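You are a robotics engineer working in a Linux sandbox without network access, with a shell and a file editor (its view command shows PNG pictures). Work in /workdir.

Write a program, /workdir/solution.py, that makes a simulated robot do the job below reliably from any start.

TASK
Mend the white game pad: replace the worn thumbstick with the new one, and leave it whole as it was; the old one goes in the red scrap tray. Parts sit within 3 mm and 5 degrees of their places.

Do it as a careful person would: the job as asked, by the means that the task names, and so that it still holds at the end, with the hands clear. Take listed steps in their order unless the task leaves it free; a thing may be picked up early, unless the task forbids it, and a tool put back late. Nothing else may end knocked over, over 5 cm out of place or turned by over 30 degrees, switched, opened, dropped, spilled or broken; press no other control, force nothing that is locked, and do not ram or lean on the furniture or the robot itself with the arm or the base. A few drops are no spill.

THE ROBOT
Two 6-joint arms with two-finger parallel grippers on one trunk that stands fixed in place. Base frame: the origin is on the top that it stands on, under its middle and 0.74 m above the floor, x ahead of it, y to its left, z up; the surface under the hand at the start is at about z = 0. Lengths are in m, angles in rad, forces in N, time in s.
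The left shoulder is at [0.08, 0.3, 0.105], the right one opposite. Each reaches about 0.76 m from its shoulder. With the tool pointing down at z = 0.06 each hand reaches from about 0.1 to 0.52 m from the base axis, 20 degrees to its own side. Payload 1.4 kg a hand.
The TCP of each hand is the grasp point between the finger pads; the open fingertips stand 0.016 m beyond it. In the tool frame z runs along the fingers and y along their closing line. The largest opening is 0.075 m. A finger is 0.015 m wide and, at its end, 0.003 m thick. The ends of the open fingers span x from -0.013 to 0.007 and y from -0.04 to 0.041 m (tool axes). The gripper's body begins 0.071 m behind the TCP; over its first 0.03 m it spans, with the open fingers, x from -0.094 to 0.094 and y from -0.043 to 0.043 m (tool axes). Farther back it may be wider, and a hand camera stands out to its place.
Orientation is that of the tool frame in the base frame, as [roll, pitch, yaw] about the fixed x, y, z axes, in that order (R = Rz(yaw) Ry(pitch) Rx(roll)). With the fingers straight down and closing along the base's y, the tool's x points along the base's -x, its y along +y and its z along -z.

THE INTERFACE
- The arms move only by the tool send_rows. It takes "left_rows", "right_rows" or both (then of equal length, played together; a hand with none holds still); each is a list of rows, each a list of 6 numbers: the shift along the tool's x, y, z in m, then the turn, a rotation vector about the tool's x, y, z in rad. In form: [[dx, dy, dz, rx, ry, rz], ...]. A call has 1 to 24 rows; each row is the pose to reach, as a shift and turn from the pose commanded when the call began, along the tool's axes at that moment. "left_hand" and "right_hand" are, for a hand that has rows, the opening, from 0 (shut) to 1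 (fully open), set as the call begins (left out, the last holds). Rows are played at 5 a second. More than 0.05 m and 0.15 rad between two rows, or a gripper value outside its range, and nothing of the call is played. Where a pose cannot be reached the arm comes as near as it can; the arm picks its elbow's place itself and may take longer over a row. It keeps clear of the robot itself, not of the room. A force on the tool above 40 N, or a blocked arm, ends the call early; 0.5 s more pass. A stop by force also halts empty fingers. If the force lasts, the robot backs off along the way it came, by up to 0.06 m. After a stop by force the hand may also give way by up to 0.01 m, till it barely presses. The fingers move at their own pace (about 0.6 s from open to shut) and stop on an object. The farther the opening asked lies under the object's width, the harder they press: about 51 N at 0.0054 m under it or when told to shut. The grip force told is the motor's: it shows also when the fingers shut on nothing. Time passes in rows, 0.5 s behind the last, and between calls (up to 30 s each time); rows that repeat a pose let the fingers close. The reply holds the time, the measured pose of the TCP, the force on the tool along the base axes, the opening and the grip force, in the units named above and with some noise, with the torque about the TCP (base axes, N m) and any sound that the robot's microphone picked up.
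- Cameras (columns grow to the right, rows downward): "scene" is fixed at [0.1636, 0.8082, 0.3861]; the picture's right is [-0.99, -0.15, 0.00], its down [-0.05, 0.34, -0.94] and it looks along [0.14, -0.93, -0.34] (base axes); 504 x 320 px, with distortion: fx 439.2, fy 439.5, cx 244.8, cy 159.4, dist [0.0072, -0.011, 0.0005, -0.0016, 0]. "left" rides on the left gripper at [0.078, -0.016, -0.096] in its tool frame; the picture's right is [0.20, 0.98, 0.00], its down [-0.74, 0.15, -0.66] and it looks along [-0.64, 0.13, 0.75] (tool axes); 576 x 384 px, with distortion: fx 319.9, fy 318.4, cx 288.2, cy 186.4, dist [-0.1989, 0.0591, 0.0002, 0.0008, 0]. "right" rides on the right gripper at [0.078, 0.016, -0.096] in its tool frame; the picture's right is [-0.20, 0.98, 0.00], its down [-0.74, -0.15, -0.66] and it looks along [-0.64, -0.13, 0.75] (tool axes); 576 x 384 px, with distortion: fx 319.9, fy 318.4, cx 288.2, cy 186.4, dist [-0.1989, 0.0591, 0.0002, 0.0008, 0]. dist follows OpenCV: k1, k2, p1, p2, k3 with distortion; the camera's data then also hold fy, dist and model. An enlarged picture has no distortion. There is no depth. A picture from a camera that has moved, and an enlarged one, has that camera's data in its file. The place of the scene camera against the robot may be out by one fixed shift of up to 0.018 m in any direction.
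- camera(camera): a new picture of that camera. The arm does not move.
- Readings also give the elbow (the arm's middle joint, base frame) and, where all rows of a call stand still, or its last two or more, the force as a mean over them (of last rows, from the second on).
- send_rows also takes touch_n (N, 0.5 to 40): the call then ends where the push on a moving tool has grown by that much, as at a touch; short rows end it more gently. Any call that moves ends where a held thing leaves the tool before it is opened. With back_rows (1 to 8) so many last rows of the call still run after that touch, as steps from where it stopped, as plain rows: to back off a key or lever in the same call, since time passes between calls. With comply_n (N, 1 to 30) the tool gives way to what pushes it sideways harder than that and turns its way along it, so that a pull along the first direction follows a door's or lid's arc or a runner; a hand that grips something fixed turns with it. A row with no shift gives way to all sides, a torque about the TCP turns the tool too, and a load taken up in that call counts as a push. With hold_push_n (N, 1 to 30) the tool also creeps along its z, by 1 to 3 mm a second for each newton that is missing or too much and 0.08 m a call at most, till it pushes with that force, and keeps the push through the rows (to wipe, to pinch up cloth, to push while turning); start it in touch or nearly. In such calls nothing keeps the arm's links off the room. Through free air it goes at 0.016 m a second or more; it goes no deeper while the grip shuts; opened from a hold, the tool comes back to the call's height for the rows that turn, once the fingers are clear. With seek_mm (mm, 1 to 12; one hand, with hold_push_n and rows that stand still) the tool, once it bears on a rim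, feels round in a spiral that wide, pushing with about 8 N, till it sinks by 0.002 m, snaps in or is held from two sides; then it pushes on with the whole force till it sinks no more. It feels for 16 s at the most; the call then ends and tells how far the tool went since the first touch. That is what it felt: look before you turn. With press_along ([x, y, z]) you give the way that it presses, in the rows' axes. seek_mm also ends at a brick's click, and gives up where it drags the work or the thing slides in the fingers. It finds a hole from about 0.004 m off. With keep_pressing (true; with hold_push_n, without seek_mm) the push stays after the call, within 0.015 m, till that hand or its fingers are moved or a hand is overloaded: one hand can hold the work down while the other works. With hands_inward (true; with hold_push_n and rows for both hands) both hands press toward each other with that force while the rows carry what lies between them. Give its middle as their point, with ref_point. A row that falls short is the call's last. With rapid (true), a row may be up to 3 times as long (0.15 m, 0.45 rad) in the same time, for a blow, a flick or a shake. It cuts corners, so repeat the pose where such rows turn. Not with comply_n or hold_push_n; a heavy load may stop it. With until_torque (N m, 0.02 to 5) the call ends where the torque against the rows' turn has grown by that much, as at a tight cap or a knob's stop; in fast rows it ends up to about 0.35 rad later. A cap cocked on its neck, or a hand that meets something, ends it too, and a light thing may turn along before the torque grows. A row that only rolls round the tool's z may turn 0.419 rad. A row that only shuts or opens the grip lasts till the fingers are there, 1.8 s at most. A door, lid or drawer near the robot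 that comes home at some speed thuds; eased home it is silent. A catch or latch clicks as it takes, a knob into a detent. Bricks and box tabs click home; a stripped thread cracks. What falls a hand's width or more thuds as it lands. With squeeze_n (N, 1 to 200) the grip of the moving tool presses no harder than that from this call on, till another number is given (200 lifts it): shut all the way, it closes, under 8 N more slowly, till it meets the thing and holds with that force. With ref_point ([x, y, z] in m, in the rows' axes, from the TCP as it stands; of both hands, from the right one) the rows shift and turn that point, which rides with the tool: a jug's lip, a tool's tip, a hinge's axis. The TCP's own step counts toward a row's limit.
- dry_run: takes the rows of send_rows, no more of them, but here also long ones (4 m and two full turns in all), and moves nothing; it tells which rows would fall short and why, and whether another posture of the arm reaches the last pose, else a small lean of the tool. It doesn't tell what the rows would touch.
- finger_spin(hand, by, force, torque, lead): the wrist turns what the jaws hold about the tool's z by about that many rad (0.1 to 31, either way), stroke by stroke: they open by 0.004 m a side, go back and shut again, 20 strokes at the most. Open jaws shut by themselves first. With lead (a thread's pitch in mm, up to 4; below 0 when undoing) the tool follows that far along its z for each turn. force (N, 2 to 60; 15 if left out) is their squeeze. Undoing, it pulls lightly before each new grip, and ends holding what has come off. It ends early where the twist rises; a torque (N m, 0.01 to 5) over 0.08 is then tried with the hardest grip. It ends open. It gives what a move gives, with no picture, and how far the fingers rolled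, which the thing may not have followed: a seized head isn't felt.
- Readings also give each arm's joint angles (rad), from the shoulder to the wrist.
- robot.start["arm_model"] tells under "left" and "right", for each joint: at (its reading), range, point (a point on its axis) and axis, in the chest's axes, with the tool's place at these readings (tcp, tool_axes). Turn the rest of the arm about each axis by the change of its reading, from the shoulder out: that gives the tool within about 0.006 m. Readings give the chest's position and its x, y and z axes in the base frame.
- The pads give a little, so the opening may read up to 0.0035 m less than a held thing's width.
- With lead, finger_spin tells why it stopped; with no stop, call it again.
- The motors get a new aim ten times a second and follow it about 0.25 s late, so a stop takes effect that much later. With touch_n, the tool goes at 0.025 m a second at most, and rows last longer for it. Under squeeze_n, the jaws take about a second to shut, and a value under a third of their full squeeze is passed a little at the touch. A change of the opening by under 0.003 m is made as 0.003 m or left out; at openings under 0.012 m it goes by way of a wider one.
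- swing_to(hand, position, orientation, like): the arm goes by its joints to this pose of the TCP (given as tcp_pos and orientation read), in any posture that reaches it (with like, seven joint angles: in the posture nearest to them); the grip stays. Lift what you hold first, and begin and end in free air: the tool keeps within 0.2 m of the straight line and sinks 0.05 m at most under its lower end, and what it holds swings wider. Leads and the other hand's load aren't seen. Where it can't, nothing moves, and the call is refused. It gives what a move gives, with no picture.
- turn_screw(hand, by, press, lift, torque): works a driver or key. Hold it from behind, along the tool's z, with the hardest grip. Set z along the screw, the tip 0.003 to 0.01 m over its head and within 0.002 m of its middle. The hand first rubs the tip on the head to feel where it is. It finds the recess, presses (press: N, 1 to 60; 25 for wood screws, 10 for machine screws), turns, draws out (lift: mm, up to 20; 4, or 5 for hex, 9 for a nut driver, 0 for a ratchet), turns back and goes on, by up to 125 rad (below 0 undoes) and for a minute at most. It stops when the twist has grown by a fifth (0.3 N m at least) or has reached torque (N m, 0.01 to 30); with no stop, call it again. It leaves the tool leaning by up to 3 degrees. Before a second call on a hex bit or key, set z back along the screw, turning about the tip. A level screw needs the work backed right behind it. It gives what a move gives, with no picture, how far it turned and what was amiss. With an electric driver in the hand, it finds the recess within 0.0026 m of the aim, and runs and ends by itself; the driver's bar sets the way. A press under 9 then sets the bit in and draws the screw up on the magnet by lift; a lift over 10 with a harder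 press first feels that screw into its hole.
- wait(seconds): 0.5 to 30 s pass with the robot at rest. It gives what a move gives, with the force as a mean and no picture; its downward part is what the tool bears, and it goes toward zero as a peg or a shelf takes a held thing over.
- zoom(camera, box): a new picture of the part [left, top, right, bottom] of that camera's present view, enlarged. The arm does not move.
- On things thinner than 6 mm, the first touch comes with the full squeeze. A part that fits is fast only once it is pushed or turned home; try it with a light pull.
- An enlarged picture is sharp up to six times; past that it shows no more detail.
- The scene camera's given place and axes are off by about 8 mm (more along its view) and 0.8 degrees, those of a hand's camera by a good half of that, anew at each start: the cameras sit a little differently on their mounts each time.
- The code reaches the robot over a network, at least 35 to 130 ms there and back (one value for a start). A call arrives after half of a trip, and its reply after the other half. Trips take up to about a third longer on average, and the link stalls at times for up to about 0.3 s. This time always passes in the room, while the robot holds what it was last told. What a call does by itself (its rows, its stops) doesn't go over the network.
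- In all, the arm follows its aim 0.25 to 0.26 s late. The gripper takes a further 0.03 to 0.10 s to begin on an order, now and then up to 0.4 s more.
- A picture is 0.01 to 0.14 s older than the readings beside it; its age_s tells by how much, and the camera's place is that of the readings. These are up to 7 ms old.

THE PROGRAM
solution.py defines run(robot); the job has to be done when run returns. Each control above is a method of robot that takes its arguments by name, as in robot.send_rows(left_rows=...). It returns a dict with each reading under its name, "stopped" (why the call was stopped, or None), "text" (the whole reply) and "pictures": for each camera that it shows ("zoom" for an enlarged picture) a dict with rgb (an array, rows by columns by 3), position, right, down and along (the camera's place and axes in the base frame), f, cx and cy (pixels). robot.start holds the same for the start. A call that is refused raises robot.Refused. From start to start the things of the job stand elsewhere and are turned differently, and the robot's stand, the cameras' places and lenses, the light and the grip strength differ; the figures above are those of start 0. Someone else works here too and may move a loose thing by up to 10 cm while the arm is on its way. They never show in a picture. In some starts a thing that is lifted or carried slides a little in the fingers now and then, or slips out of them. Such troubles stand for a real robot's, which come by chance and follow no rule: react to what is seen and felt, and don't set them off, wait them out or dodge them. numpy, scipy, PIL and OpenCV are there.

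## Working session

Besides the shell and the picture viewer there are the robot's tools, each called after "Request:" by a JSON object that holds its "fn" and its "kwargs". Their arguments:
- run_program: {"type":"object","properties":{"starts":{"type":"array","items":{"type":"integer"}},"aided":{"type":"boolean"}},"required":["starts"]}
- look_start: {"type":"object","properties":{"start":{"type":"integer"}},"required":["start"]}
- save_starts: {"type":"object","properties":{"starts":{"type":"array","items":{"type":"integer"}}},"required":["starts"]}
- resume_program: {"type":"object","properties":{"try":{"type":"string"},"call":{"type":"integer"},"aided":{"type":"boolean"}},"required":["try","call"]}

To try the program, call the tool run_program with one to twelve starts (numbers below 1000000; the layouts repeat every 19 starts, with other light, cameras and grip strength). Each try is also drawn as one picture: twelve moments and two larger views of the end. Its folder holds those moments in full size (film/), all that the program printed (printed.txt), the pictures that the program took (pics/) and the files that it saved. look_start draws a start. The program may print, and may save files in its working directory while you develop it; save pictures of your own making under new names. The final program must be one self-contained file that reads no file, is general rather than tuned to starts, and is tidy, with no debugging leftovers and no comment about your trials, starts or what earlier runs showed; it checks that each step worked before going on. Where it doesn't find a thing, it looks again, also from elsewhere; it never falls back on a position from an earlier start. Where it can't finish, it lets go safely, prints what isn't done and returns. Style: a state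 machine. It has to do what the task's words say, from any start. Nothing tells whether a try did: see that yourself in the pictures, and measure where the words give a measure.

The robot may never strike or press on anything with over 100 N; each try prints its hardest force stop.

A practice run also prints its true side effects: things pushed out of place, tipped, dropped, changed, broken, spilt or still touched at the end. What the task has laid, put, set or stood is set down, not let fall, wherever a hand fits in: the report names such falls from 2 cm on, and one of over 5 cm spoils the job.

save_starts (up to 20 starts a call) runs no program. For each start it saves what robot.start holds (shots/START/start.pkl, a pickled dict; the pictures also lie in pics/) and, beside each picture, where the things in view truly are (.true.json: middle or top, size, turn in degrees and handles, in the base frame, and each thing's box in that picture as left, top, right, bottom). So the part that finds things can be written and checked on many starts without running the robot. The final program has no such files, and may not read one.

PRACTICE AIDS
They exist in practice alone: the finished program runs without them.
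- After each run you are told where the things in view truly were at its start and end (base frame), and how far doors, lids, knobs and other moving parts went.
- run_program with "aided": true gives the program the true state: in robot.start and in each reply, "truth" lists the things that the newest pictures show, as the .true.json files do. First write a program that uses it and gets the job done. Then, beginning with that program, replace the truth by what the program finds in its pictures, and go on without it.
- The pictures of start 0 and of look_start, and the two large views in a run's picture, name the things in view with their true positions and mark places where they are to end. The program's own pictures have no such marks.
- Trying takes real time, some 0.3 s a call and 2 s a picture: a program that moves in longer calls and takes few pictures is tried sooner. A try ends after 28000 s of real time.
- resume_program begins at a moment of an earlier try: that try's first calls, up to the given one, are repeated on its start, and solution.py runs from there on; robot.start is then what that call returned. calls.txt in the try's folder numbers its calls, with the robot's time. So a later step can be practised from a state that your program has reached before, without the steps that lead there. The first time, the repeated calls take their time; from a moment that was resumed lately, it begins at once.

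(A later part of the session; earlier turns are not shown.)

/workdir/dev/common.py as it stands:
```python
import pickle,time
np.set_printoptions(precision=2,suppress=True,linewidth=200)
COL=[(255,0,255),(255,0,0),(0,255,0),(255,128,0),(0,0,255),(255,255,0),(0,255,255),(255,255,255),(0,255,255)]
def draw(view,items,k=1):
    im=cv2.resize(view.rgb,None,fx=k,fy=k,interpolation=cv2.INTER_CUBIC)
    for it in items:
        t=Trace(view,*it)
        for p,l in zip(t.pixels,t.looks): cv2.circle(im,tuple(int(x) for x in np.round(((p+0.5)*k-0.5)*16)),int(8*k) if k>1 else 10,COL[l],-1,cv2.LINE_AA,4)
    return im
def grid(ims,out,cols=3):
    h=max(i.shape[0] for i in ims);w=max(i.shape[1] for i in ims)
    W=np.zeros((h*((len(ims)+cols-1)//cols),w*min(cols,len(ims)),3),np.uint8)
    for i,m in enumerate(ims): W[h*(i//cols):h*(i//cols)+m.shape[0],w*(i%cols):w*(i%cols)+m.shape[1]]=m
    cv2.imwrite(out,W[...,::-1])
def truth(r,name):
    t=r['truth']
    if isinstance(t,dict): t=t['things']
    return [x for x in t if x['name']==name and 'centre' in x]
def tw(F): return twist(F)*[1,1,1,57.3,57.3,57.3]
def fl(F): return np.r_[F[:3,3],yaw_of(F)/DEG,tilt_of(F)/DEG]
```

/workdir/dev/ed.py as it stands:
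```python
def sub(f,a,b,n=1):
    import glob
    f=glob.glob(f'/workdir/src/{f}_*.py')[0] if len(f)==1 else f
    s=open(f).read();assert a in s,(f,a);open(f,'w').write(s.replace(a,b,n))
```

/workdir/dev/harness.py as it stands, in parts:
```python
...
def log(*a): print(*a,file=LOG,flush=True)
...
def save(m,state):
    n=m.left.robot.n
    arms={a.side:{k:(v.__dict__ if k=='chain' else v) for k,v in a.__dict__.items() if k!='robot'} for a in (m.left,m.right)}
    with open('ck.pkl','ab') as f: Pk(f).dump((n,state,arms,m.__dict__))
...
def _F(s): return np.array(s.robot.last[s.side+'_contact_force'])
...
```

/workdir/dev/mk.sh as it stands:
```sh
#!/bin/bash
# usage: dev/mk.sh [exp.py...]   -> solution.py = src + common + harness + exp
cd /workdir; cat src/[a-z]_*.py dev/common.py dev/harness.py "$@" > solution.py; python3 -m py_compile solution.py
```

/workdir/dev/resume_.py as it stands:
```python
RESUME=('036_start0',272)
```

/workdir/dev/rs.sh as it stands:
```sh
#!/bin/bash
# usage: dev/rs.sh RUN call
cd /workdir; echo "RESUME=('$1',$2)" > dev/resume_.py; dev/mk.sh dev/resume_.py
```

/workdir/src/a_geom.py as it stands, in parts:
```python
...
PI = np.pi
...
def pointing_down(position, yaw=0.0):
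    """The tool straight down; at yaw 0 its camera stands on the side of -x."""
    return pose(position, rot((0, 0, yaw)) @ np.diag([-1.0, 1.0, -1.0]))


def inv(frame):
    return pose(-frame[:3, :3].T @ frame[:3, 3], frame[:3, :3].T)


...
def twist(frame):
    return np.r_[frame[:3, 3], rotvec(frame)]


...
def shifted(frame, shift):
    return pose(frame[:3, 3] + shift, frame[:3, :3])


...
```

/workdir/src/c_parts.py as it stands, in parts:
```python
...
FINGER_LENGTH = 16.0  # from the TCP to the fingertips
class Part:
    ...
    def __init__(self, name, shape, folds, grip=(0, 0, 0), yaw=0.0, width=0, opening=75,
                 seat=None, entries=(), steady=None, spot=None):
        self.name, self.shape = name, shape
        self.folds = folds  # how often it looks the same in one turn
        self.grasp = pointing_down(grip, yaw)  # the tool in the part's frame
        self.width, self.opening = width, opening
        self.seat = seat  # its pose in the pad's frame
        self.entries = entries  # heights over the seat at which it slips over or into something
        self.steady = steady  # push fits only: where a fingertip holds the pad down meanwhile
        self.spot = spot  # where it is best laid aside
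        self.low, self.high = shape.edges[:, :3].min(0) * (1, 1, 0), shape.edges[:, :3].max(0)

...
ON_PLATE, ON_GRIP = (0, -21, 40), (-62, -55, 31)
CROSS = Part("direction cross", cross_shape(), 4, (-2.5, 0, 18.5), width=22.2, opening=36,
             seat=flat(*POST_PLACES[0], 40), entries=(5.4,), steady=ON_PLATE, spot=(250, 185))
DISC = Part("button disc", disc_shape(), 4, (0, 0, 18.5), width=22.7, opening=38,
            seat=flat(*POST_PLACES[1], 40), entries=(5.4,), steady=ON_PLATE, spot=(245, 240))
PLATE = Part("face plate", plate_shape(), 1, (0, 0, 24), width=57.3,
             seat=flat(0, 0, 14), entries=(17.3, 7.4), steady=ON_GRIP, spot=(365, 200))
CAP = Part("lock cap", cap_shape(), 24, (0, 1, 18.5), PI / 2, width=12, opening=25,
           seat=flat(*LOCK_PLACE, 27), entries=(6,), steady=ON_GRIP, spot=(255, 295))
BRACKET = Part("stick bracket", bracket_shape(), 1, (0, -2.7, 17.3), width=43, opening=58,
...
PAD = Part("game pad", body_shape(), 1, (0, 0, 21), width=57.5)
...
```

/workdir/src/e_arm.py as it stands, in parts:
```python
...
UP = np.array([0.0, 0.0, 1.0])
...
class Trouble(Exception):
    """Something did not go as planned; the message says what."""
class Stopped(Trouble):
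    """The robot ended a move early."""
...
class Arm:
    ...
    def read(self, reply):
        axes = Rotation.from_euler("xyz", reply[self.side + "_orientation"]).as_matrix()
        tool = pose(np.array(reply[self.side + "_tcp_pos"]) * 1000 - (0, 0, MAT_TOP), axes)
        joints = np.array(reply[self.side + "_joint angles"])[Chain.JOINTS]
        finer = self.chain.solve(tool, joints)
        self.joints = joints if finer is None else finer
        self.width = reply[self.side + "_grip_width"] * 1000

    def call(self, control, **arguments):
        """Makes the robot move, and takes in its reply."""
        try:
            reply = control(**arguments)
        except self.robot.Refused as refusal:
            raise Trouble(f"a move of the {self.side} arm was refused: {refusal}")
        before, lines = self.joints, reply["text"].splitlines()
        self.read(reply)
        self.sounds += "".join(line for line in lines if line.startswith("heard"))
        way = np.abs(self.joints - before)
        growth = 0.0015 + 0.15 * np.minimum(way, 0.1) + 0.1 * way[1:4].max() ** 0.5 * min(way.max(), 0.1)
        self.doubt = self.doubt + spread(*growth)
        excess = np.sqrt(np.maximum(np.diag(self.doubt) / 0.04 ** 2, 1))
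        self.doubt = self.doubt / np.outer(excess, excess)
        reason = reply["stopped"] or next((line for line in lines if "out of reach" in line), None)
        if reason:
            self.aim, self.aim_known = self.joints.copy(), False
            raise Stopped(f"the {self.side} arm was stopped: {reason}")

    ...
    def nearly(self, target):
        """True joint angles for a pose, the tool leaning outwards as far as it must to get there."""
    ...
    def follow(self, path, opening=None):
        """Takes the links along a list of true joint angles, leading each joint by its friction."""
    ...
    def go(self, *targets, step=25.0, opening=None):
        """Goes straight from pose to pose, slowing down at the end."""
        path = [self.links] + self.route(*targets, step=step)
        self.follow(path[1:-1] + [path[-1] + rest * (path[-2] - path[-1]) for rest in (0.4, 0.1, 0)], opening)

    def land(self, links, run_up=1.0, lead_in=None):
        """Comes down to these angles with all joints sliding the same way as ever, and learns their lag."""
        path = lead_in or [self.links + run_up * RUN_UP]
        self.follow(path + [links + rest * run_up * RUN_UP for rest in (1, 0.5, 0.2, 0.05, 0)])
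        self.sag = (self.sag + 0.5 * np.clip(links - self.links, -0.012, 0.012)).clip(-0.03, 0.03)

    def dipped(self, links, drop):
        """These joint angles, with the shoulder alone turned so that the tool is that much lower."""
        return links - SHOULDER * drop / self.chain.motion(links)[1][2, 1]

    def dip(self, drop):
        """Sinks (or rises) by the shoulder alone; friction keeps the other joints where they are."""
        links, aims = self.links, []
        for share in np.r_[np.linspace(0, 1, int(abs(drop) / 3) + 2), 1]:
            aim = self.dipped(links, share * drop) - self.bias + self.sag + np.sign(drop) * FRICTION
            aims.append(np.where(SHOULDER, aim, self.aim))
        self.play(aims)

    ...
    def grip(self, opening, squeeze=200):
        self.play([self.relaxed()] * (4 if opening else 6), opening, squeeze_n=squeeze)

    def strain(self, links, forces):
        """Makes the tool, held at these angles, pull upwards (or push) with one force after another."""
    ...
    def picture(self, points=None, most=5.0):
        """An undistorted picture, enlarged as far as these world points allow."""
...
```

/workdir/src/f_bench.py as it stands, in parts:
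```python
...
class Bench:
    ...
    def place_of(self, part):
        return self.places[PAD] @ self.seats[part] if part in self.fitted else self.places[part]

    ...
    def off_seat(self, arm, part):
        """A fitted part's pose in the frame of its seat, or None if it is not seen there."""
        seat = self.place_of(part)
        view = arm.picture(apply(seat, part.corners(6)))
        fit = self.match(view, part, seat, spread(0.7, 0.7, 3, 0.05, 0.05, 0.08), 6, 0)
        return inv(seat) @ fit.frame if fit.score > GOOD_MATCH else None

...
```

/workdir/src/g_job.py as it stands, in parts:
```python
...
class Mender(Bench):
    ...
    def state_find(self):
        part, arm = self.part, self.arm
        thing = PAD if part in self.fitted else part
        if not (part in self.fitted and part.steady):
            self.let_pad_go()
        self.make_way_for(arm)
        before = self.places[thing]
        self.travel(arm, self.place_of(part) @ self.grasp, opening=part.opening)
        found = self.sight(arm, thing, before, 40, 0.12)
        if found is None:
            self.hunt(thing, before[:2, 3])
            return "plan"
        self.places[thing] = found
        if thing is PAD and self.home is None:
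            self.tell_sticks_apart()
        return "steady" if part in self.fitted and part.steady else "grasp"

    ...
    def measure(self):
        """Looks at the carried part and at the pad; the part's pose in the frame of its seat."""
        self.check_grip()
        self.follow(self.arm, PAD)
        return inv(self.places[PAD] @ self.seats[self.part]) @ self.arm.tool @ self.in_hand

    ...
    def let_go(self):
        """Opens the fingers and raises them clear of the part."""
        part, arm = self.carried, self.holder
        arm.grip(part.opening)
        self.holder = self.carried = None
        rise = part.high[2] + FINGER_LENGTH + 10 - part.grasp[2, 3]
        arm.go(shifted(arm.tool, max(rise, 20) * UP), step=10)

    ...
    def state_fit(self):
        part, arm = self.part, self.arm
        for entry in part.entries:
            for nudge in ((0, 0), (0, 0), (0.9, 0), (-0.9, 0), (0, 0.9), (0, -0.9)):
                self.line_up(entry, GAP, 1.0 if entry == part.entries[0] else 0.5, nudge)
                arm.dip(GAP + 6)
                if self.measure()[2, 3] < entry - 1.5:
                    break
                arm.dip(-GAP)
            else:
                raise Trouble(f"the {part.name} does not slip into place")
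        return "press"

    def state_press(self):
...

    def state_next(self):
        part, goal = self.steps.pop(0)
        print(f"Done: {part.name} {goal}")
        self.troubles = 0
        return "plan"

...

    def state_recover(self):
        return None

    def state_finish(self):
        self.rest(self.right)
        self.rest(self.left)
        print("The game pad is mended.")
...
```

```bash
cd /workdir && python3 dev/lg.py 037
```

```text
037_start0
[272] lock cap onto its seat: g275 c278 f281 (#287 cap 0.49) p288 <call 295 send_rows ['heard: snap'] None> <OFF lock cap [-0.4 0.2 0.5 -0.1 -1. 0.2]> landx3
[308] face plate onto its seat: g311 c316 f319 p340 <call 350 send_rows ['heard: snap'] None> <call 357 send_rows ['heard: snap'] None> <OFF face plate [-0.2 -0.2 -0. -0.2 -0.2 -0.2]> landx11
[360] direction cross onto its seat: g362 c365 f368 p378 <OFF direction cross [-0. 0.1 0. -0.3 -1. -0.6]> landx6
[398] button disc onto its seat: g400 c403 f406 p412 <call 413 send_rows ['heard: snap'] None> <OFF button disc [0.1 -0.1 -0. 0.2 -0.8 -0.4]> landx2
[432] game pad back: g434 c439 landx2
[446] None None: 
```

```bash
cd /workdir && python3 dev/lg.py 037 -v | awk '/PRESS/{p=1} /NEXT/{p=0} p' | grep -v '^#'
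```

```text
[288] PRESS t=496
strain left -8.0 [-0.4 -0.1 1.7 -0.2 0.2 -0.1] [-4.1 2.7 6.8]
MEASURE [-0.3 0.4 -0.6 -0.3 1. 0.]
strain left -14.0 [-0.3 0.1 1.4 -0.4 -0.1 0.1] [-4.6 2.2 12.8]
MEASURE [-0.2 0.3 -0.7 -0.2 1.1 0.]
call 295 send_rows ['heard: snap'] None
strain left -20.0 [0.7 -0.1 1.4 -0.4 -0. 0.1] [-4.4 2.9 18.8]
MEASURE [-0.2 0.3 -1.2 -0.1 1.3 0.1]
strain left -26.0 [0.7 0.8 3.6 -0.9 0.1 0.] [-3.1 2.9 24.3]
MEASURE [-0.1 0.4 -1.4 -0.1 1.7 0.]
strain left -32.0 [-1.6 1.8 3.3 -1.1 0.1 -0.2] [-1.9 1.9 31.3]
MEASURE [-0.1 0.4 -1.4 -0.2 2.2 0.1]
call 304 send_rows ['heard: pop'] None
strain left 0 [-0.7 -2.8 -10.1 1.4 0.6 -0.3] [0.8 -0.5 5.9]
grip (25,) w 24.8
[306] INSPECT t=510
OFF lock cap [-0.4 0.2 0.5 -0.1 -1. 0.2]
[340] PRESS t=559
strain left -8.0 [0.1 0.5 1. 0. 0.2 -0.1] [-4.6 4.4 5.9]
MEASURE [-0.4 -0.3 0.9 0. 0.9 -0.2]
strain left -14.0 [-0.2 -0.8 1.3 0. 0. 0.1] [-3.6 3.4 12.4]
MEASURE [-0.2 -0.3 0.4 0. 0.8 -0.2]
strain left -20.0 [-0.6 -0.2 0.9 0. 0.1 -0.1] [-3. 3.1 18.2]
MEASURE [-0.1 -0.4 0.3 -0. 0.8 -0.2]
call 350 send_rows ['heard: snap'] None
strain left -26.0 [0.1 -0. 1.9 0. 0.2 0.2] [-3.2 2.8 24.7]
MEASURE [-0.3 -0.4 -0.4 -0.4 0.1 -0.3]
strain left -32.0 [0.6 -0.2 4.4 -0. 0.7 -0.1] [-4.6 3.4 29.1]
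MEASURE [0. -0.4 -1. -0.5 0.1 -0.3]
strain left 0 [-0.6 1.7 -7.8 0.1 -0.8 -0.2] [-1.3 0.2 2.4]
call 357 send_rows ['heard: snap'] None
grip (75,) w 74.9
[358] INSPECT t=574
OFF face plate [-0.2 -0.2 -0. -0.2 -0.2 -0.2]
[378] PRESS t=604
strain left -8.0 [0.1 0.2 0.6 0. 0.1 -0.1] [-4.8 4.2 5.2]
MEASURE [0.5 0.2 -0.5 -0.3 1.3 0.2]
strain left -14.0 [-0.4 0.6 0.8 -0. 0.1 0.] [-3.8 2.8 12.8]
MEASURE [0.4 0.2 -0.8 -0.1 1.6 0.3]
strain left -20.0 [-0.2 -1. 0.7 -0.1 0.2 0.2] [-4.3 2.2 17.8]
MEASURE [0.4 0.1 -0.8 0.1 1.8 0.3]
strain left -26.0 [-0.5 0.6 0.7 0.1 0.6 -0.2] [-2.6 1.4 23.5]
MEASURE [0.1 0.1 -0.6 0.1 2.7 0.4]
strain left -32.0 [0.4 -1.1 3.6 -0.2 0.7 0.1] [-3. 2.4 27.5]
MEASURE [0.7 -0.2 -2.2 0.2 3. 0.4]
strain left 0 [0.6 1.3 -6.5 0.1 -0.6 0.] [-1.4 1.4 3.1]
grip (36,) w 36.0
[396] INSPECT t=618
OFF direction cross [-0. 0.1 0. -0.3 -1. -0.6]
[412] PRESS t=639
call 413 send_rows ['heard: snap'] None
strain left -8.0 [-0.8 -0.1 1.4 0. 0.1 -0.] [-4.3 3.2 4.7]
MEASURE [0. 0.1 -0.9 0.2 0.9 -0.2]
strain left -14.0 [-0.3 0.5 1.2 0. 0. -0.] [-8.2 4.2 10.4]
MEASURE [-0.1 -0. -0.8 0.2 0.7 -0.2]
strain left -20.0 [-0.4 -0.8 1.3 0. 0.1 0.1] [-1.3 1. 19.2]
MEASURE [-0.1 -0. -0.9 0.2 0.6 -0.2]
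strain left -26.0 [-0.2 0.1 1.3 0. 0.1 0.] [-4.6 3.3 24.1]
MEASURE [-0.1 -0.1 -0.8 0.2 0.5 -0.2]
strain left -32.0 [1.1 0.1 5.3 -0. 0.9 -0.] [-2.4 2. 29.4]
MEASURE [0. -0. -1.4 0.2 0.6 -0.3]
strain left 0 [-0.1 0.7 -9.5 0.1 -1. -0.1] [1.8 -0.3 3.4]
grip (38,) w 37.4
[430] INSPECT t=654
OFF button disc [0.1 -0.1 -0. 0.2 -0.8 -0.4]
```

View /workdir/runs/037_start0/film.png

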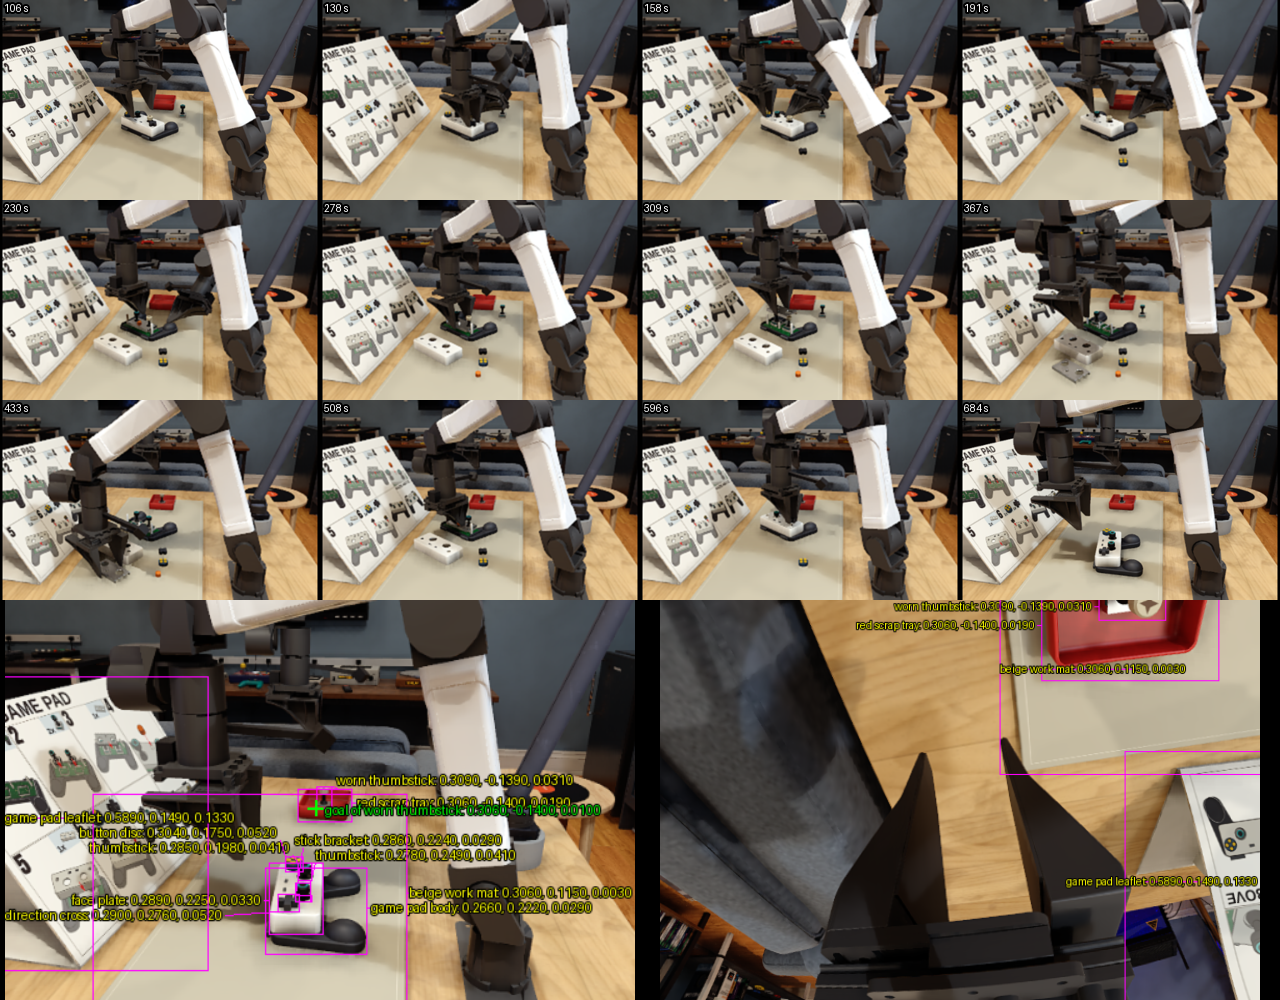

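```bash
cd /workdir && cat > dev/y3.py <<'E'
def ramp(arm,top=36):
    links=arm.links;arm.sounds=""
    for force in range(4,top+1,2):
        arm.strain(links,(-force,-force))
        if 'snap' in arm.sounds: break
    log('RAMP',force,arm.sounds,_F(arm))
    arm.strain(links,np.linspace(-force,0,7))
    return 'snap' in arm.sounds and 'pop' not in arm.sounds
def tip_press(m,part):
    arm=m.arm
    top={CAP:9.8,PLATE:26,CROSS:9.7,DISC:10.4}[part]
    for attempt in range(5):
        target=m.place_of(part)@pointing_down((0,0,top+16),PI/2 if part in(CAP,PLATE) else 0)
        if attempt==0: arm.go(shifted(target,25*UP),opening=0)
        arm.land(arm.dipped(arm.nearly(target),-3))
        m.follow(arm,PAD)
        if np.abs(twist(inv(m.place_of(part)@pointing_down((0,0,top+16),PI/2 if part in(CAP,PLATE) else 0))@arm.tool)[:2]).max()<1.5: break
    arm.dip(6)
    r=ramp(arm)
    arm.go(shifted(arm.tool,25*UP),step=10)
    arm.grip(part.opening)
    return r
def state_press(self):
    part,arm=self.part,self.arm
    save(self,'press');log('[%d] PRESS'%arm.robot.n)
    arm.strain(arm.links,(-2,-4,-4,0))
    self.measure()
    self.let_go();self.fitted.append(part)
    self.follow(arm,PAD);self.off_seat(arm,part)
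    if part.steady: log('TIP',part.name,tip_press(self,part))
    return 'inspect'
Mender.state_press=state_press
RESUME=('037_start0',288)
E
dev/mk.sh dev/y3.py
```

```text
(no output)
```

Request:
{"fn": "resume_program", "kwargs": {"try": "037_start0", "call": 288}}

```text
start 0: the program ran to its end; ended at 752 s after 186 calls; force stops 0; side effects: none; picture: runs/038_start0/film.png
truly, at the start (base frame, m): game pad body middle [0.262, 0.23, 0.029], turned -82.0 degrees; thumbstick middle [0.225, -0.045, 0.027], turned -90.0 degrees; thumbstick middle [0.281, 0.206, 0.041], turned -82.0 degrees; stick bracket middle [0.282, 0.233, 0.029], turned -82.0 degrees; face plate middle [0.285, 0.233, 0.033], turned -82.0 degrees; direction cross middle [0.287, 0.285, 0.051], turned -82.0 degrees; button disc middle [0.301, 0.184, 0.052], turned -82.0 degrees; worn thumbstick middle [0.274, 0.258, 0.041], turned -82.0 degrees; red scrap tray middle [0.305, -0.14, 0.019], turned -90.0 degrees; beige work mat middle [0.305, 0.115, 0.003], turned -90.0 degrees; game pad leaflet middle [0.589, 0.149, 0.133], turned -93.0 degrees; white usb plug middle [0.424, 0.6, 0.006], turned 180.0 degrees; blue usb plug middle [0.461, 0.6, 0.006], turned -180.0 degrees; blue usb plug middle [0.499, 0.6, 0.006], turned 180.0 degrees
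truly, at the end (base frame, m): game pad body middle [0.261, 0.224, 0.029], turned -82.0 degrees; thumbstick middle [0.273, 0.252, 0.041], turned -172.0 degrees; thumbstick middle [0.28, 0.2, 0.041], turned -82.0 degrees; stick bracket middle [0.28, 0.226, 0.029], turned -82.0 degrees; face plate middle [0.283, 0.227, 0.033], turned -82.0 degrees; direction cross middle [0.285, 0.279, 0.051], turned -81.0 degrees; button disc middle [0.299, 0.178, 0.052], turned -82.0 degrees; worn thumbstick middle [0.309, -0.139, 0.031], turned 1.0 degrees; red scrap tray top [0.306, -0.14, 0.01], turned -90.0 degrees; red scrap tray middle [0.306, -0.14, 0.019], turned -90.0 degrees; beige work mat middle [0.306, 0.115, 0.003], turned -90.0 degrees; game pad leaflet middle [0.589, 0.149, 0.133], turned -93.0 degrees
Done: lock cap onto its seat
Done: face plate onto its seat
Done: direction cross onto its seat
Done: button disc onto its seat
Done: game pad back
The game pad is mended.
```

```bash
cd /workdir && python3 dev/lg.py 038;  python3 dev/lg.py 038 -v | grep -E "RAMP|TIP|MEASURE|PRESS|heard" | grep -B1 -A4 PRESS
```

```text
038_start0
 <OFF lock cap [-0.6 -0.1 -0.4 -0.2 -0.8 -0.1]> <call 303 send_rows ['heard: snap'] None> <OFF lock cap [-0.1 0.1 -0.9 0.1 -0.5 -0.2]> landx1
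[308] face plate onto its seat: g310 c321 f324 <OFF face plate [-0.2 0.1 0.4 0.2 0.5 -0.]> <call 366 send_rows ['heard: snap'] None> <OFF face plate [-0.2 0.4 -0.8 0.7 0.4 -0.]> landx14
[371] direction cross onto its seat: g373 c376 f379 <OFF direction cross [0.3 0.1 0.2 -0.1 -0.7 0.8]> <call 412 send_rows ['heard: snap'] None> <OFF direction cross [0.1 -0.1 -0.2 -0.4 0.3 0.8]> landx9
[417] button disc onto its seat: g419 c424 f427 <OFF button disc [-0.1 -0.2 0.5 0.3 -1. 0.2]> <call 452 send_rows ['heard: snap'] None> <OFF button disc [-0.1 -0.2 -0.3 0.3 -0.6 0.1]> landx7
[457] game pad back: g459 c466 landx3
[473] None None: 
[288] PRESS
MEASURE [-0.3 0.3 -0.4 -0.2 1. 0.1]
call 303 send_rows ['heard: snap'] None
RAMP 10 heard: snap [-3. 2.2 8.1]
TIP lock cap True
--
MEASURE [-0.4 -0.1 1.1 -0.1 1. 0.]
[343] PRESS
MEASURE [-0.4 -0.1 1.1 -0.1 1.1 0.]
call 366 send_rows ['heard: snap'] None
RAMP 22 heard: snap [-4.1 2.1 20.2]
TIP face plate True
--
MEASURE [0.2 0.2 -0.1 -0. 0.8 0.2]
[393] PRESS
MEASURE [0.3 0.2 -0. 0.2 1. 0.3]
call 412 send_rows ['heard: snap'] None
RAMP 18 heard: snap [-1.8 1.7 15.1]
TIP direction cross True
--
MEASURE [0.1 -0.1 1.4 -0.2 -0.1 -0.3]
[438] PRESS
MEASURE [0.1 -0.1 -0.1 -0.1 0. -0.3]
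call 452 send_rows ['heard: snap'] None
RAMP 8 heard: snap [-6.8 3.4 6.3]
TIP button disc True
```

```bash
cd /workdir
python3 - <<'E'
exec(open('dev/ed.py').read())
s=open('src/g_job.py').read()
a=s.index('        return "press"\n');b=s.index('    def state_next')
s=s[:a]+'''        return "release"

    def state_release(self):
        self.arm.strain(self.arm.links, (-2, -4, -4, 0))
        self.let_go()
        self.fitted.append(self.part)
        return "inspect"

    def state_inspect(self):
        part, arm = self.part, self.arm
        self.follow(arm, PAD)
        off = self.off_seat(arm, part)
        if off is None or off[2, 3] > 3:
            raise Trouble(f"the {part.name} is not on its seat")
        return "press" if part.steady and not self.snapped() else "next"

    def snapped(self):
        return self.arm.sounds.rfind("snap") > self.arm.sounds.rfind("pop")

    def state_press(self):
        """A push fit goes home under the shut fingertips, which leave it free to sit straight."""
        part, arm = self.part, self.arm
        tip = pointing_down((0, 0, part.high[2] + FINGER_LENGTH), part.push_yaw)
        arm.go(shifted(self.place_of(part) @ tip, 25 * UP), opening=0)
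        for _ in range(5):
            arm.land(arm.dipped(arm.nearly(self.place_of(part) @ tip), -3))
            self.follow(arm, PAD)
            if np.abs((inv(self.place_of(part) @ tip) @ arm.tool)[:2, 3]).max() < 1.5:
                break
        arm.dip(6)
        links = arm.links
        for force in range(6, 39, 4):
            arm.strain(links, (2 - force, -force, -force))
            if self.snapped():
                break
        arm.strain(links, np.linspace(-force, 0, 7))
        arm.go(shifted(arm.tool, 25 * UP), step=10)
        arm.grip(part.opening)
        if not self.snapped():
            raise Trouble(f"the {part.name} does not snap home")
        return "inspect"

'''+s[b:]
s=s.replace('''        part, arm = self.part, self.arm
        for entry in part.entries:
''','''        part, arm = self.part, self.arm
        arm.sounds = ""
        for entry in part.entries:
''')
s=s.replace('''    def state_recover(self):
        return None
''','''    def state_recover(self):
        for arm in (self.left, self.right):
            arm.picture()
        self.left.robot.camera(camera="scene")
        return None
''')
open('src/g_job.py','w').write(s)
sub('c','steady=None, spot=None):','steady=None, push_yaw=0.0, spot=None):')
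sub('c','''        self.spot = spot''','''        self.push_yaw = push_yaw  # push fits only: how the hand is turned to press it home
        self.spot = spot''')
sub('c','steady=ON_GRIP, spot=(365, 200)','steady=ON_GRIP, push_yaw=PI / 2, spot=(365, 200)')
sub('c','steady=ON_GRIP, spot=(255, 295)','steady=ON_GRIP, push_yaw=PI / 2, spot=(255, 295)')
E
dev/mk.sh
```

```text
(no output)
```

Request:
{"fn": "run_program", "kwargs": {"starts": [1,2,3,4,10,11], "aided": true}}

```text
start 1: the program ran to its end; ended at 329 s after 199 calls; force stops 0; side effects: none; picture: runs/039_start1/film.png
truly, at the start (base frame, m): game pad body middle [0.312, 0.154, 0.029], turned -68.0 degrees; thumbstick middle [0.275, -0.145, 0.027], turned -90.0 degrees; thumbstick middle [0.336, 0.136, 0.041], turned -68.0 degrees; face plate middle [0.333, 0.162, 0.033], turned -68.0 degrees; direction cross middle [0.322, 0.213, 0.051], turned -68.0 degrees; button disc middle [0.36, 0.119, 0.052], turned -68.0 degrees; worn thumbstick middle [0.317, 0.184, 0.041], turned -68.0 degrees; red scrap tray top [0.355, -0.24, 0.01], turned -90.0 degrees; red scrap tray middle [0.355, -0.24, 0.019], turned -90.0 degrees; black video plug middle [0.399, 0.5, 0.006], turned 180.0 degrees; black video plug middle [0.361, 0.5, 0.006], turned -180.0 degrees; white usb plug middle [0.436, 0.5, 0.006], turned -180.0 degrees; yellow network plug middle [0.324, 0.498, 0.007], turned 180.0 degrees; white usb plug middle [0.474, 0.5, 0.006], turned 180.0 degrees; yellow network plug middle [0.286, 0.498, 0.007], turned -180.0 degrees; blue usb plug middle [0.511, 0.5, 0.006], turned -180.0 degrees
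truly, at the end (base frame, m): game pad body middle [0.309, 0.053, 0.029], turned -30.0 degrees; thumbstick middle [0.275, -0.145, 0.027], turned -90.0 degrees; stick bracket middle [0.358, 0.289, 0.01], turned -30.0 degrees; face plate middle [0.363, 0.204, 0.019], turned -31.0 degrees; direction cross middle [0.244, 0.188, 0.011], turned -30.0 degrees; button disc middle [0.239, 0.242, 0.011], turned -30.0 degrees; worn thumbstick middle [0.351, -0.241, 0.031], turned 0.0 degrees; red scrap tray top [0.355, -0.24, 0.01], turned -90.0 degrees; red scrap tray middle [0.355, -0.24, 0.019], turned -90.0 degrees; beige work mat middle [0.355, 0.015, 0.003], turned -90.0 degrees; game pad leaflet middle [0.683, -0.1, 0.133], turned -89.0 degrees
Done: new thumbstick aside
Done: game pad to the work place
Done: direction cross aside
Done: button disc aside
Done: face plate aside
Done: lock cap aside
Done: stick bracket aside
Done: worn thumbstick into the tray
Trouble in state 'find': the left arm was stopped: left hand out of reach, approached as far as the arm can: row 11 (row 11: the arm would meet the other arm; short by 0.004 m and 0.035 rad)

start 2: the program ran to its end; ended at 730 s after 467 calls; force stops 0; side effects: none; picture: runs/039_start2/film.png
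truly, at the start (base frame, m): game pad body middle [0.354, 0.169, 0.029], turned -81.0 degrees; thumbstick middle [0.225, -0.095, 0.027], turned -90.0 degrees; thumbstick middle [0.373, 0.146, 0.041], turned -81.0 degrees; stick bracket middle [0.374, 0.172, 0.029], turned -81.0 degrees; face plate middle [0.376, 0.172, 0.033], turned -81.0 degrees; direction cross middle [0.377, 0.224, 0.051], turned -81.0 degrees; button disc middle [0.393, 0.123, 0.052], turned -81.0 degrees; worn thumbstick middle [0.365, 0.197, 0.041], turned -81.0 degrees; red scrap tray middle [0.305, -0.19, 0.019], turned -90.0 degrees; beige work mat middle [0.305, 0.065, 0.003], turned -90.0 degrees; white usb plug middle [0.386, 0.55, 0.006], turned -180.0 degrees; white usb plug middle [0.424, 0.55, 0.006], turned 180.0 degrees; black video plug middle [0.349, 0.55, 0.006], turned 180.0 degrees; blue usb plug middle [0.461, 0.55, 0.006], turned -180.0 degrees; blue usb plug middle [0.499, 0.55, 0.006], turned 180.0 degrees; game pad leaflet middle [0.619, -0.033, 0.133], turned -83.0 degrees
truly, at the end (base frame, m): game pad body middle [0.346, 0.17, 0.029], turned -81.0 degrees; thumbstick middle [0.358, 0.198, 0.041], turned -171.0 degrees; thumbstick middle [0.366, 0.147, 0.041], turned -81.0 degrees; stick bracket middle [0.366, 0.173, 0.029], turned -81.0 degrees; face plate middle [0.369, 0.174, 0.033], turned -82.0 degrees; direction cross middle [0.37, 0.226, 0.051], turned -81.0 degrees; button disc middle [0.385, 0.125, 0.052], turned -82.0 degrees; worn thumbstick middle [0.306, -0.191, 0.031], turned 0.0 degrees; red scrap tray top [0.305, -0.19, 0.01], turned -90.0 degrees; red scrap tray middle [0.305, -0.19, 0.019], turned -90.0 degrees; beige work mat middle [0.305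, 0.065, 0.003], turned -90.0 degrees; black video plug middle [0.349, 0.55, 0.006], turned 180.0 degrees; white usb plug middle [0.386, 0.55, 0.006], turned -180.0 degrees; white usb plug middle [0.424, 0.55, 0.006], turned 180.0 degrees; blue usb plug middle [0.461, 0.55, 0.006], turned -180.0 degrees; game pad leaflet middle [0.619, -0.033, 0.133], turned -83.0 degrees
Done: new thumbstick aside
Done: game pad to the work place
Done: direction cross aside
Done: button disc aside
Done: face plate aside
Done: lock cap aside
Done: stick bracket aside
Done: worn thumbstick into the tray
Done: new thumbstick onto its seat
Done: stick bracket onto its seat
Done: lock cap onto its seat
Done: face plate onto its seat
Done: direction cross onto its seat
Done: button disc onto its seat
Done: game pad back
The game pad is mended.

start 3: the program ran to its end; ended at 90 s after 41 calls; force stops 0; side effects: gamepad keys is still touched; picture: runs/039_start3/film.png
truly, at the start (base frame, m): game pad body middle [0.301, 0.108, 0.029], turned -103.0 degrees; thumbstick middle [0.275, -0.145, 0.027], turned -90.0 degrees; thumbstick middle [0.311, 0.079, 0.041], turned -103.0 degrees; face plate middle [0.323, 0.103, 0.033], turned -103.0 degrees; direction cross middle [0.343, 0.15, 0.051], turned -103.0 degrees; worn thumbstick middle [0.322, 0.13, 0.041], turned -103.0 degrees; red scrap tray top [0.355, -0.24, 0.01], turned -90.0 degrees; red scrap tray middle [0.355, -0.24, 0.019], turned -90.0 degrees; black video plug middle [0.399, 0.5, 0.006], turned 180.0 degrees; black video plug middle [0.361, 0.5, 0.006], turned -180.0 degrees; white usb plug middle [0.436, 0.5, 0.006], turned -180.0 degrees; yellow network plug middle [0.324, 0.498,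 0.007], turned 180.0 degrees; white usb plug middle [0.474, 0.5, 0.006], turned 180.0 degrees; yellow network plug middle [0.286, 0.498, 0.007], turned -180.0 degrees; blue usb plug middle [0.511, 0.5, 0.006], turned -180.0 degrees; green audio plug middle [0.249, 0.498, 0.006], turned 180.0 degrees
truly, at the end (base frame, m): game pad body middle [0.301, 0.107, 0.029], turned -103.0 degrees; thumbstick middle [0.275, -0.145, 0.027], turned -90.0 degrees; face plate middle [0.324, 0.102, 0.033], turned -103.0 degrees; direction cross middle [0.343, 0.15, 0.051], turned -103.0 degrees; worn thumbstick middle [0.322, 0.129, 0.041], turned -103.0 degrees; red scrap tray top [0.355, -0.24, 0.01], turned -90.0 degrees; beige work mat middle [0.355, 0.015, 0.003], turned -90.0 degrees; red scrap tray middle [0.355, -0.24, 0.019], turned -90.0 degrees; game pad leaflet middle [0.661, -0.051, 0.133], turned -89.0 degrees; yellow network plug middle [0.324, 0.498, 0.007], turned 180.0 degrees; yellow network plug middle [0.286, 0.498, 0.007], turned -180.0 degrees; black video plug middle [0.361, 0.5, 0.006], turned -180.0 degrees; green audio plug middle [0.249, 0.498, 0.006], turned 180.0 degrees; black video plug middle [0.399, 0.5, 0.006], turned 180.0 degrees; green audio plug middle [0.211, 0.498, 0.006], turned -180.0 degrees; white usb plug middle [0.436, 0.5, 0.006], turned -180.0 degrees
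Trouble in state 'grasp': the fingers do not get into place around the new thumbstick

start 4: the program ran to its end; ended at 152 s after 89 calls; force stops 0; side effects: gamepad plate is still touched; picture: runs/039_start4/film.png
truly, at the start (base frame, m): game pad body middle [0.404, 0.133, 0.029], turned -43.0 degrees; thumbstick middle [0.275, -0.145, 0.027], turned -90.0 degrees; thumbstick middle [0.433, 0.127, 0.041], turned -43.0 degrees; stick bracket middle [0.417, 0.148, 0.029], turned -43.0 degrees; face plate middle [0.419, 0.15, 0.033], turned -43.0 degrees; direction cross middle [0.387, 0.191, 0.051], turned -43.0 degrees; button disc middle [0.463, 0.122, 0.052], turned -43.0 degrees; worn thumbstick middle [0.395, 0.162, 0.041], turned -43.0 degrees; red scrap tray top [0.355, -0.24, 0.01], turned -90.0 degrees; red scrap tray middle [0.355, -0.24, 0.019], turned -90.0 degrees; black video plug middle [0.399, 0.5, 0.006], turned 180.0 degrees; black video plug middle [0.361, 0.5, 0.006], turned -180.0 degrees; white usb plug middle [0.436, 0.5, 0.006], turned -180.0 degrees; yellow network plug middle [0.324, 0.498, 0.007], turned 180.0 degrees; white usb plug middle [0.474, 0.5, 0.006], turned 180.0 degrees; blue usb plug middle [0.511, 0.5, 0.006], turned -180.0 degrees
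truly, at the end (base frame, m): game pad body middle [0.322, 0.059, 0.029], turned -36.0 degrees; thumbstick middle [0.275, -0.145, 0.027], turned -90.0 degrees; thumbstick middle [0.352, 0.057, 0.041], turned -36.0 degrees; stick bracket middle [0.333, 0.075, 0.029], turned -36.0 degrees; face plate middle [0.335, 0.078, 0.033], turned -36.0 degrees; direction cross middle [0.259, 0.193, 0.011], turned -36.0 degrees; button disc middle [0.258, 0.244, 0.011], turned -36.0 degrees; worn thumbstick middle [0.31, 0.087, 0.041], turned -36.0 degrees; red scrap tray top [0.355, -0.24, 0.01], turned -90.0 degrees; beige work mat middle [0.355, 0.015, 0.003], turned -90.0 degrees; red scrap tray middle [0.355, -0.24, 0.019], turned -90.0 degrees; game pad leaflet middle [0.659, -0.053, 0.133], turned -85.0 degrees; yellow network plug middle [0.286, 0.498, 0.007], turned -180.0 degrees; yellow network plug middle [0.324, 0.498, 0.007], turned 180.0 degrees; green audio plug middle [0.249, 0.498, 0.006], turned 180.0 degrees; black video plug middle [0.361, 0.5, 0.006], turned -180.0 degrees
Done: new thumbstick aside
Done: game pad to the work place
Done: direction cross aside
Done: button disc aside
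Trouble in state 'find': the left arm was stopped: stopped in row 15 (left hand): the arm was blocked (arm near the other arm); the commanded pose is now the measured one

start 10: the program ran to its end; ended at 167 s after 96 calls; force stops 1, the hardest at 40 N; side effects: gamepad plate is still touched; picture: runs/039_start10/film.png
truly, at the start (base frame, m): game pad body middle [0.342, 0.184, 0.029], turned -136.0 degrees; thumbstick middle [0.275, -0.095, 0.027], turned -90.0 degrees; thumbstick middle [0.335, 0.155, 0.041], turned -136.0 degrees; stick bracket middle [0.356, 0.17, 0.029], turned -136.0 degrees; face plate middle [0.358, 0.168, 0.033], turned -136.0 degrees; direction cross middle [0.401, 0.197, 0.051], turned -136.0 degrees; button disc middle [0.328, 0.126, 0.052], turned -136.0 degrees; worn thumbstick middle [0.372, 0.191, 0.041], turned -136.0 degrees; red scrap tray top [0.355, -0.19, 0.01], turned -90.0 degrees; red scrap tray middle [0.355, -0.19, 0.019], turned -90.0 degrees; beige work mat middle [0.355, 0.065, 0.003], turned -90.0 degrees; black video plug middle [0.399, 0.55, 0.006], turned 180.0 degrees; white usb plug middle [0.436, 0.55, 0.006], turned -180.0 degrees; white usb plug middle [0.474, 0.55, 0.006], turned 180.0 degrees; blue usb plug middle [0.511, 0.55, 0.006], turned -180.0 degrees; blue usb plug middle [0.549, 0.55, 0.006], turned 180.0 degrees
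truly, at the end (base frame, m): game pad body middle [0.314, 0.054, 0.029], turned -35.0 degrees; thumbstick middle [0.275, -0.095, 0.027], turned -90.0 degrees; thumbstick middle [0.344, 0.052, 0.041], turned -35.0 degrees; stick bracket middle [0.325, 0.07, 0.029], turned -35.0 degrees; face plate middle [0.327, 0.072, 0.033], turned -35.0 degrees; direction cross middle [0.249, 0.187, 0.011], turned -34.0 degrees; button disc middle [0.239, 0.239, 0.011], turned -34.0 degrees; worn thumbstick middle [0.302, 0.082, 0.041], turned -35.0 degrees; beige work mat middle [0.355, 0.065, 0.003], turned -90.0 degrees; red scrap tray middle [0.355, -0.19, 0.019], turned -90.0 degrees; yellow network plug middle [0.324, 0.548, 0.007], turned 180.0 degrees; black video plug middle [0.361, 0.55, 0.006], turned -180.0 degrees; black video plug middle [0.399, 0.55, 0.006], turned 180.0 degrees; game pad leaflet middle [0.669, 0.045, 0.133], turned -99.0 degrees; white usb plug middle [0.436, 0.55, 0.006], turned -180.0 degrees; white usb plug middle [0.474, 0.55, 0.006], turned 180.0 degrees
Done: new thumbstick aside
Done: game pad to the work place
Done: direction cross aside
Trouble in state 'set_down': the left arm was stopped: stopped in row 1 (left hand): the force on the tool passed its limit at 40 N (the readings are from after the stop); the commanded pose is now the measured one

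start 11: the program ran to its end; ended at 267 s after 154 calls; force stops 1, the hardest at 40 N; side effects: gamepad mat is still touched; gamepad body is still touched; picture: runs/039_start11/film.png
truly, at the start (base frame, m): game pad body middle [0.426, 0.082, 0.029], turned -94.0 degrees; thumbstick middle [0.334, -0.024, 0.027], turned -94.0 degrees; thumbstick middle [0.439, 0.054, 0.041], turned -94.0 degrees; stick bracket middle [0.446, 0.08, 0.029], turned -94.0 degrees; face plate middle [0.448, 0.08, 0.033], turned -94.0 degrees; direction cross middle [0.461, 0.13, 0.051], turned -94.0 degrees; button disc middle [0.453, 0.028, 0.052], turned -94.0 degrees; worn thumbstick middle [0.443, 0.106, 0.041], turned -94.0 degrees; red scrap tray top [0.355, -0.14, 0.01], turned -90.0 degrees; red scrap tray middle [0.355, -0.14, 0.019], turned -90.0 degrees; beige work mat middle [0.355, 0.115, 0.003], turned -90.0 degrees; grey work mat middle [0.34, 0.25, -0.128], turned -90.0 degrees; black video plug middle [0.399, 0.6, 0.006], turned 180.0 degrees; black video plug middle [0.361, 0.6, 0.006], turned -180.0 degrees; white usb plug middle [0.436, 0.6, 0.006], turned -180.0 degrees; game pad leaflet middle [0.665, 0.093, 0.133], turned -79.0 degrees
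truly, at the end (base frame, m): game pad body middle [0.317, 0.052, 0.029], turned -36.0 degrees; thumbstick middle [0.236, -0.05, 0.027], turned -35.0 degrees; thumbstick middle [0.347, 0.049, 0.041], turned -36.0 degrees; stick bracket middle [0.328, 0.068, 0.029], turned -36.0 degrees; lock cap middle [0.26, 0.285, 0.01], turned -34.0 degrees; face plate middle [0.372, 0.199, 0.019], turned -34.0 degrees; direction cross middle [0.255, 0.186, 0.011], turned -34.0 degrees; button disc middle [0.251, 0.238, 0.011], turned -33.0 degrees; worn thumbstick middle [0.305, 0.08, 0.041], turned -36.0 degrees; beige work mat middle [0.355, 0.115, 0.003], turned -90.0 degrees; grey work mat middle [0.34, 0.25, -0.128], turned -90.0 degrees; red scrap tray middle [0.355, -0.14, 0.019], turned -90.0 degrees; blue work mat middle [0.34, 0.25, -0.259], turned -90.0 degrees; black video plug middle [0.361, 0.6, 0.006], turned -180.0 degrees; black video plug middle [0.399, 0.6, 0.006], turned 180.0 degrees; white usb plug middle [0.436, 0.6, 0.006], turned -180.0 degrees
Done: new thumbstick aside
Done: game pad to the work place
Done: direction cross aside
Done: button disc aside
Done: face plate aside
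Trouble in state 'set_down': the left arm was stopped: stopped in row 2 (left hand): the force on the tool passed its limit at 40 N (the readings are from after the stop); the commanded pose is now the measured one
```

```bash
cd /workdir; python3 dev/lg.py 039 | grep -v '^\[[0-9]*\] [a-z ]*: *$' | sed -e "s/<call \([0-9]*\) send_rows \['heard: snap'\] None>/SNAP/g" -e 's/<OFF [^>]*>//g'
```

```text
039_start1
[15] game pad to the work place: g19 c26 landx3
[33] direction cross aside: g44 c55 landx1
[63] button disc aside: g65 c76 landx1
[84] face plate aside: g96 c108 landx1
[116] lock cap aside: g119 c132 landx1
[140] stick bracket aside: g147 c165 landx5
[173] worn thumbstick into the tray: g176 c184 landx1
[193] new thumbstick onto its seat: <call 196 send_rows ['left hand out of reach, approached as far as the arm can: row 11 (row 11: the arm would meet the other arm; short by 0.> <PRINT Trouble in state 'find': the left arm was stopped: left hand out of reach, approached as far as the arm can: row 11 (row 11: the arm w> RECOVER196 
039_start10
[15] game pad to the work place: g20 c29 landx4
[36] direction cross aside: g47 c58 landx1
[66] button disc aside: g68 c87 <call 93 send_rows [] stopped in row 1 (left hand): the force on the tool passed its limit at 40 N (the readings are from after the stop); th> <PRINT Trouble in state 'set_down': the left arm was stopped: stopped in row 1 (left hand): the force on the tool passed its limit at 40 N (t> RECOVER93 landx5
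039_start11
 (#15 thumbstick 0.0) (#16 thumbstick 0.3) (#17 thumbstick 0.46) 
[17] new thumbstick aside: g20 c25 landx2
[32] game pad to the work place: g35 c38 landx1
[45] direction cross aside: g56 c69 landx2
[77] button disc aside: g79 c90 landx1
[97] face plate aside: g109 c121 landx1
[129] lock cap aside: g132 c145 <call 151 send_rows [] stopped in row 2 (left hand): the force on the tool passed its limit at 40 N (the readings are from after the stop); t> <PRINT Trouble in state 'set_down': the left arm was stopped: stopped in row 2 (left hand): the force on the tool passed its limit at 40 N (t> RECOVER151 landx1
039_start2
[15] game pad to the work place: g19 c24 landx2
[31] direction cross aside: g42 c55 landx2
[63] button disc aside: g65 c82 landx4
[90] face plate aside: g102 c115 landx1
[123] lock cap aside: g126 c141 landx2
[149] stick bracket aside: g156 c174 landx4
[182] worn thumbstick into the tray: g185 c197 landx3
[206] new thumbstick onto its seat: g210 c217 f220  landx10
[237] stick bracket onto its seat: g239 c252 f255  landx16
[280] lock cap onto its seat: g283 c286 f289  p307 SNAP  landx8
[318] face plate onto its seat: g320 c323 f326  p351 SNAP  landx11
[367] direction cross onto its seat: g369 c372 f375  p397 SNAP  landx10
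[410] button disc onto its seat: g412 c419 f422  p442 SNAP  landx11
[454] game pad back: g456 c459 landx1
[466] None None: 
039_start3
 (#15 thumbstick 0.4) (#16 thumbstick 0.0) (#17 thumbstick 0.0) (#18 thumbstick 0.0) (#21 thumbstick 0.54) 
[21] new thumbstick aside: g24 <PRINT Trouble in state 'grasp': the fingers do not get into place around the new thumbstick> RECOVER38 landx7
039_start4
 (#12 tray 0.0) (#13 tray 0.0) (#14 tray 0.0) 
[18] game pad to the work place: g22 c27 landx2
[34] direction cross aside: g45 c56 landx1
[63] button disc aside: g65 c78 landx2
[85] face plate aside: <call 86 send_rows [] stopped in row 15 (left hand): the arm was blocked (arm near the other arm); the commanded pose is now the measured one> <PRINT Trouble in state 'find': the left arm was stopped: stopped in row 15 (left hand): the arm was blocked (arm near the other arm); the co> RECOVER86 
```

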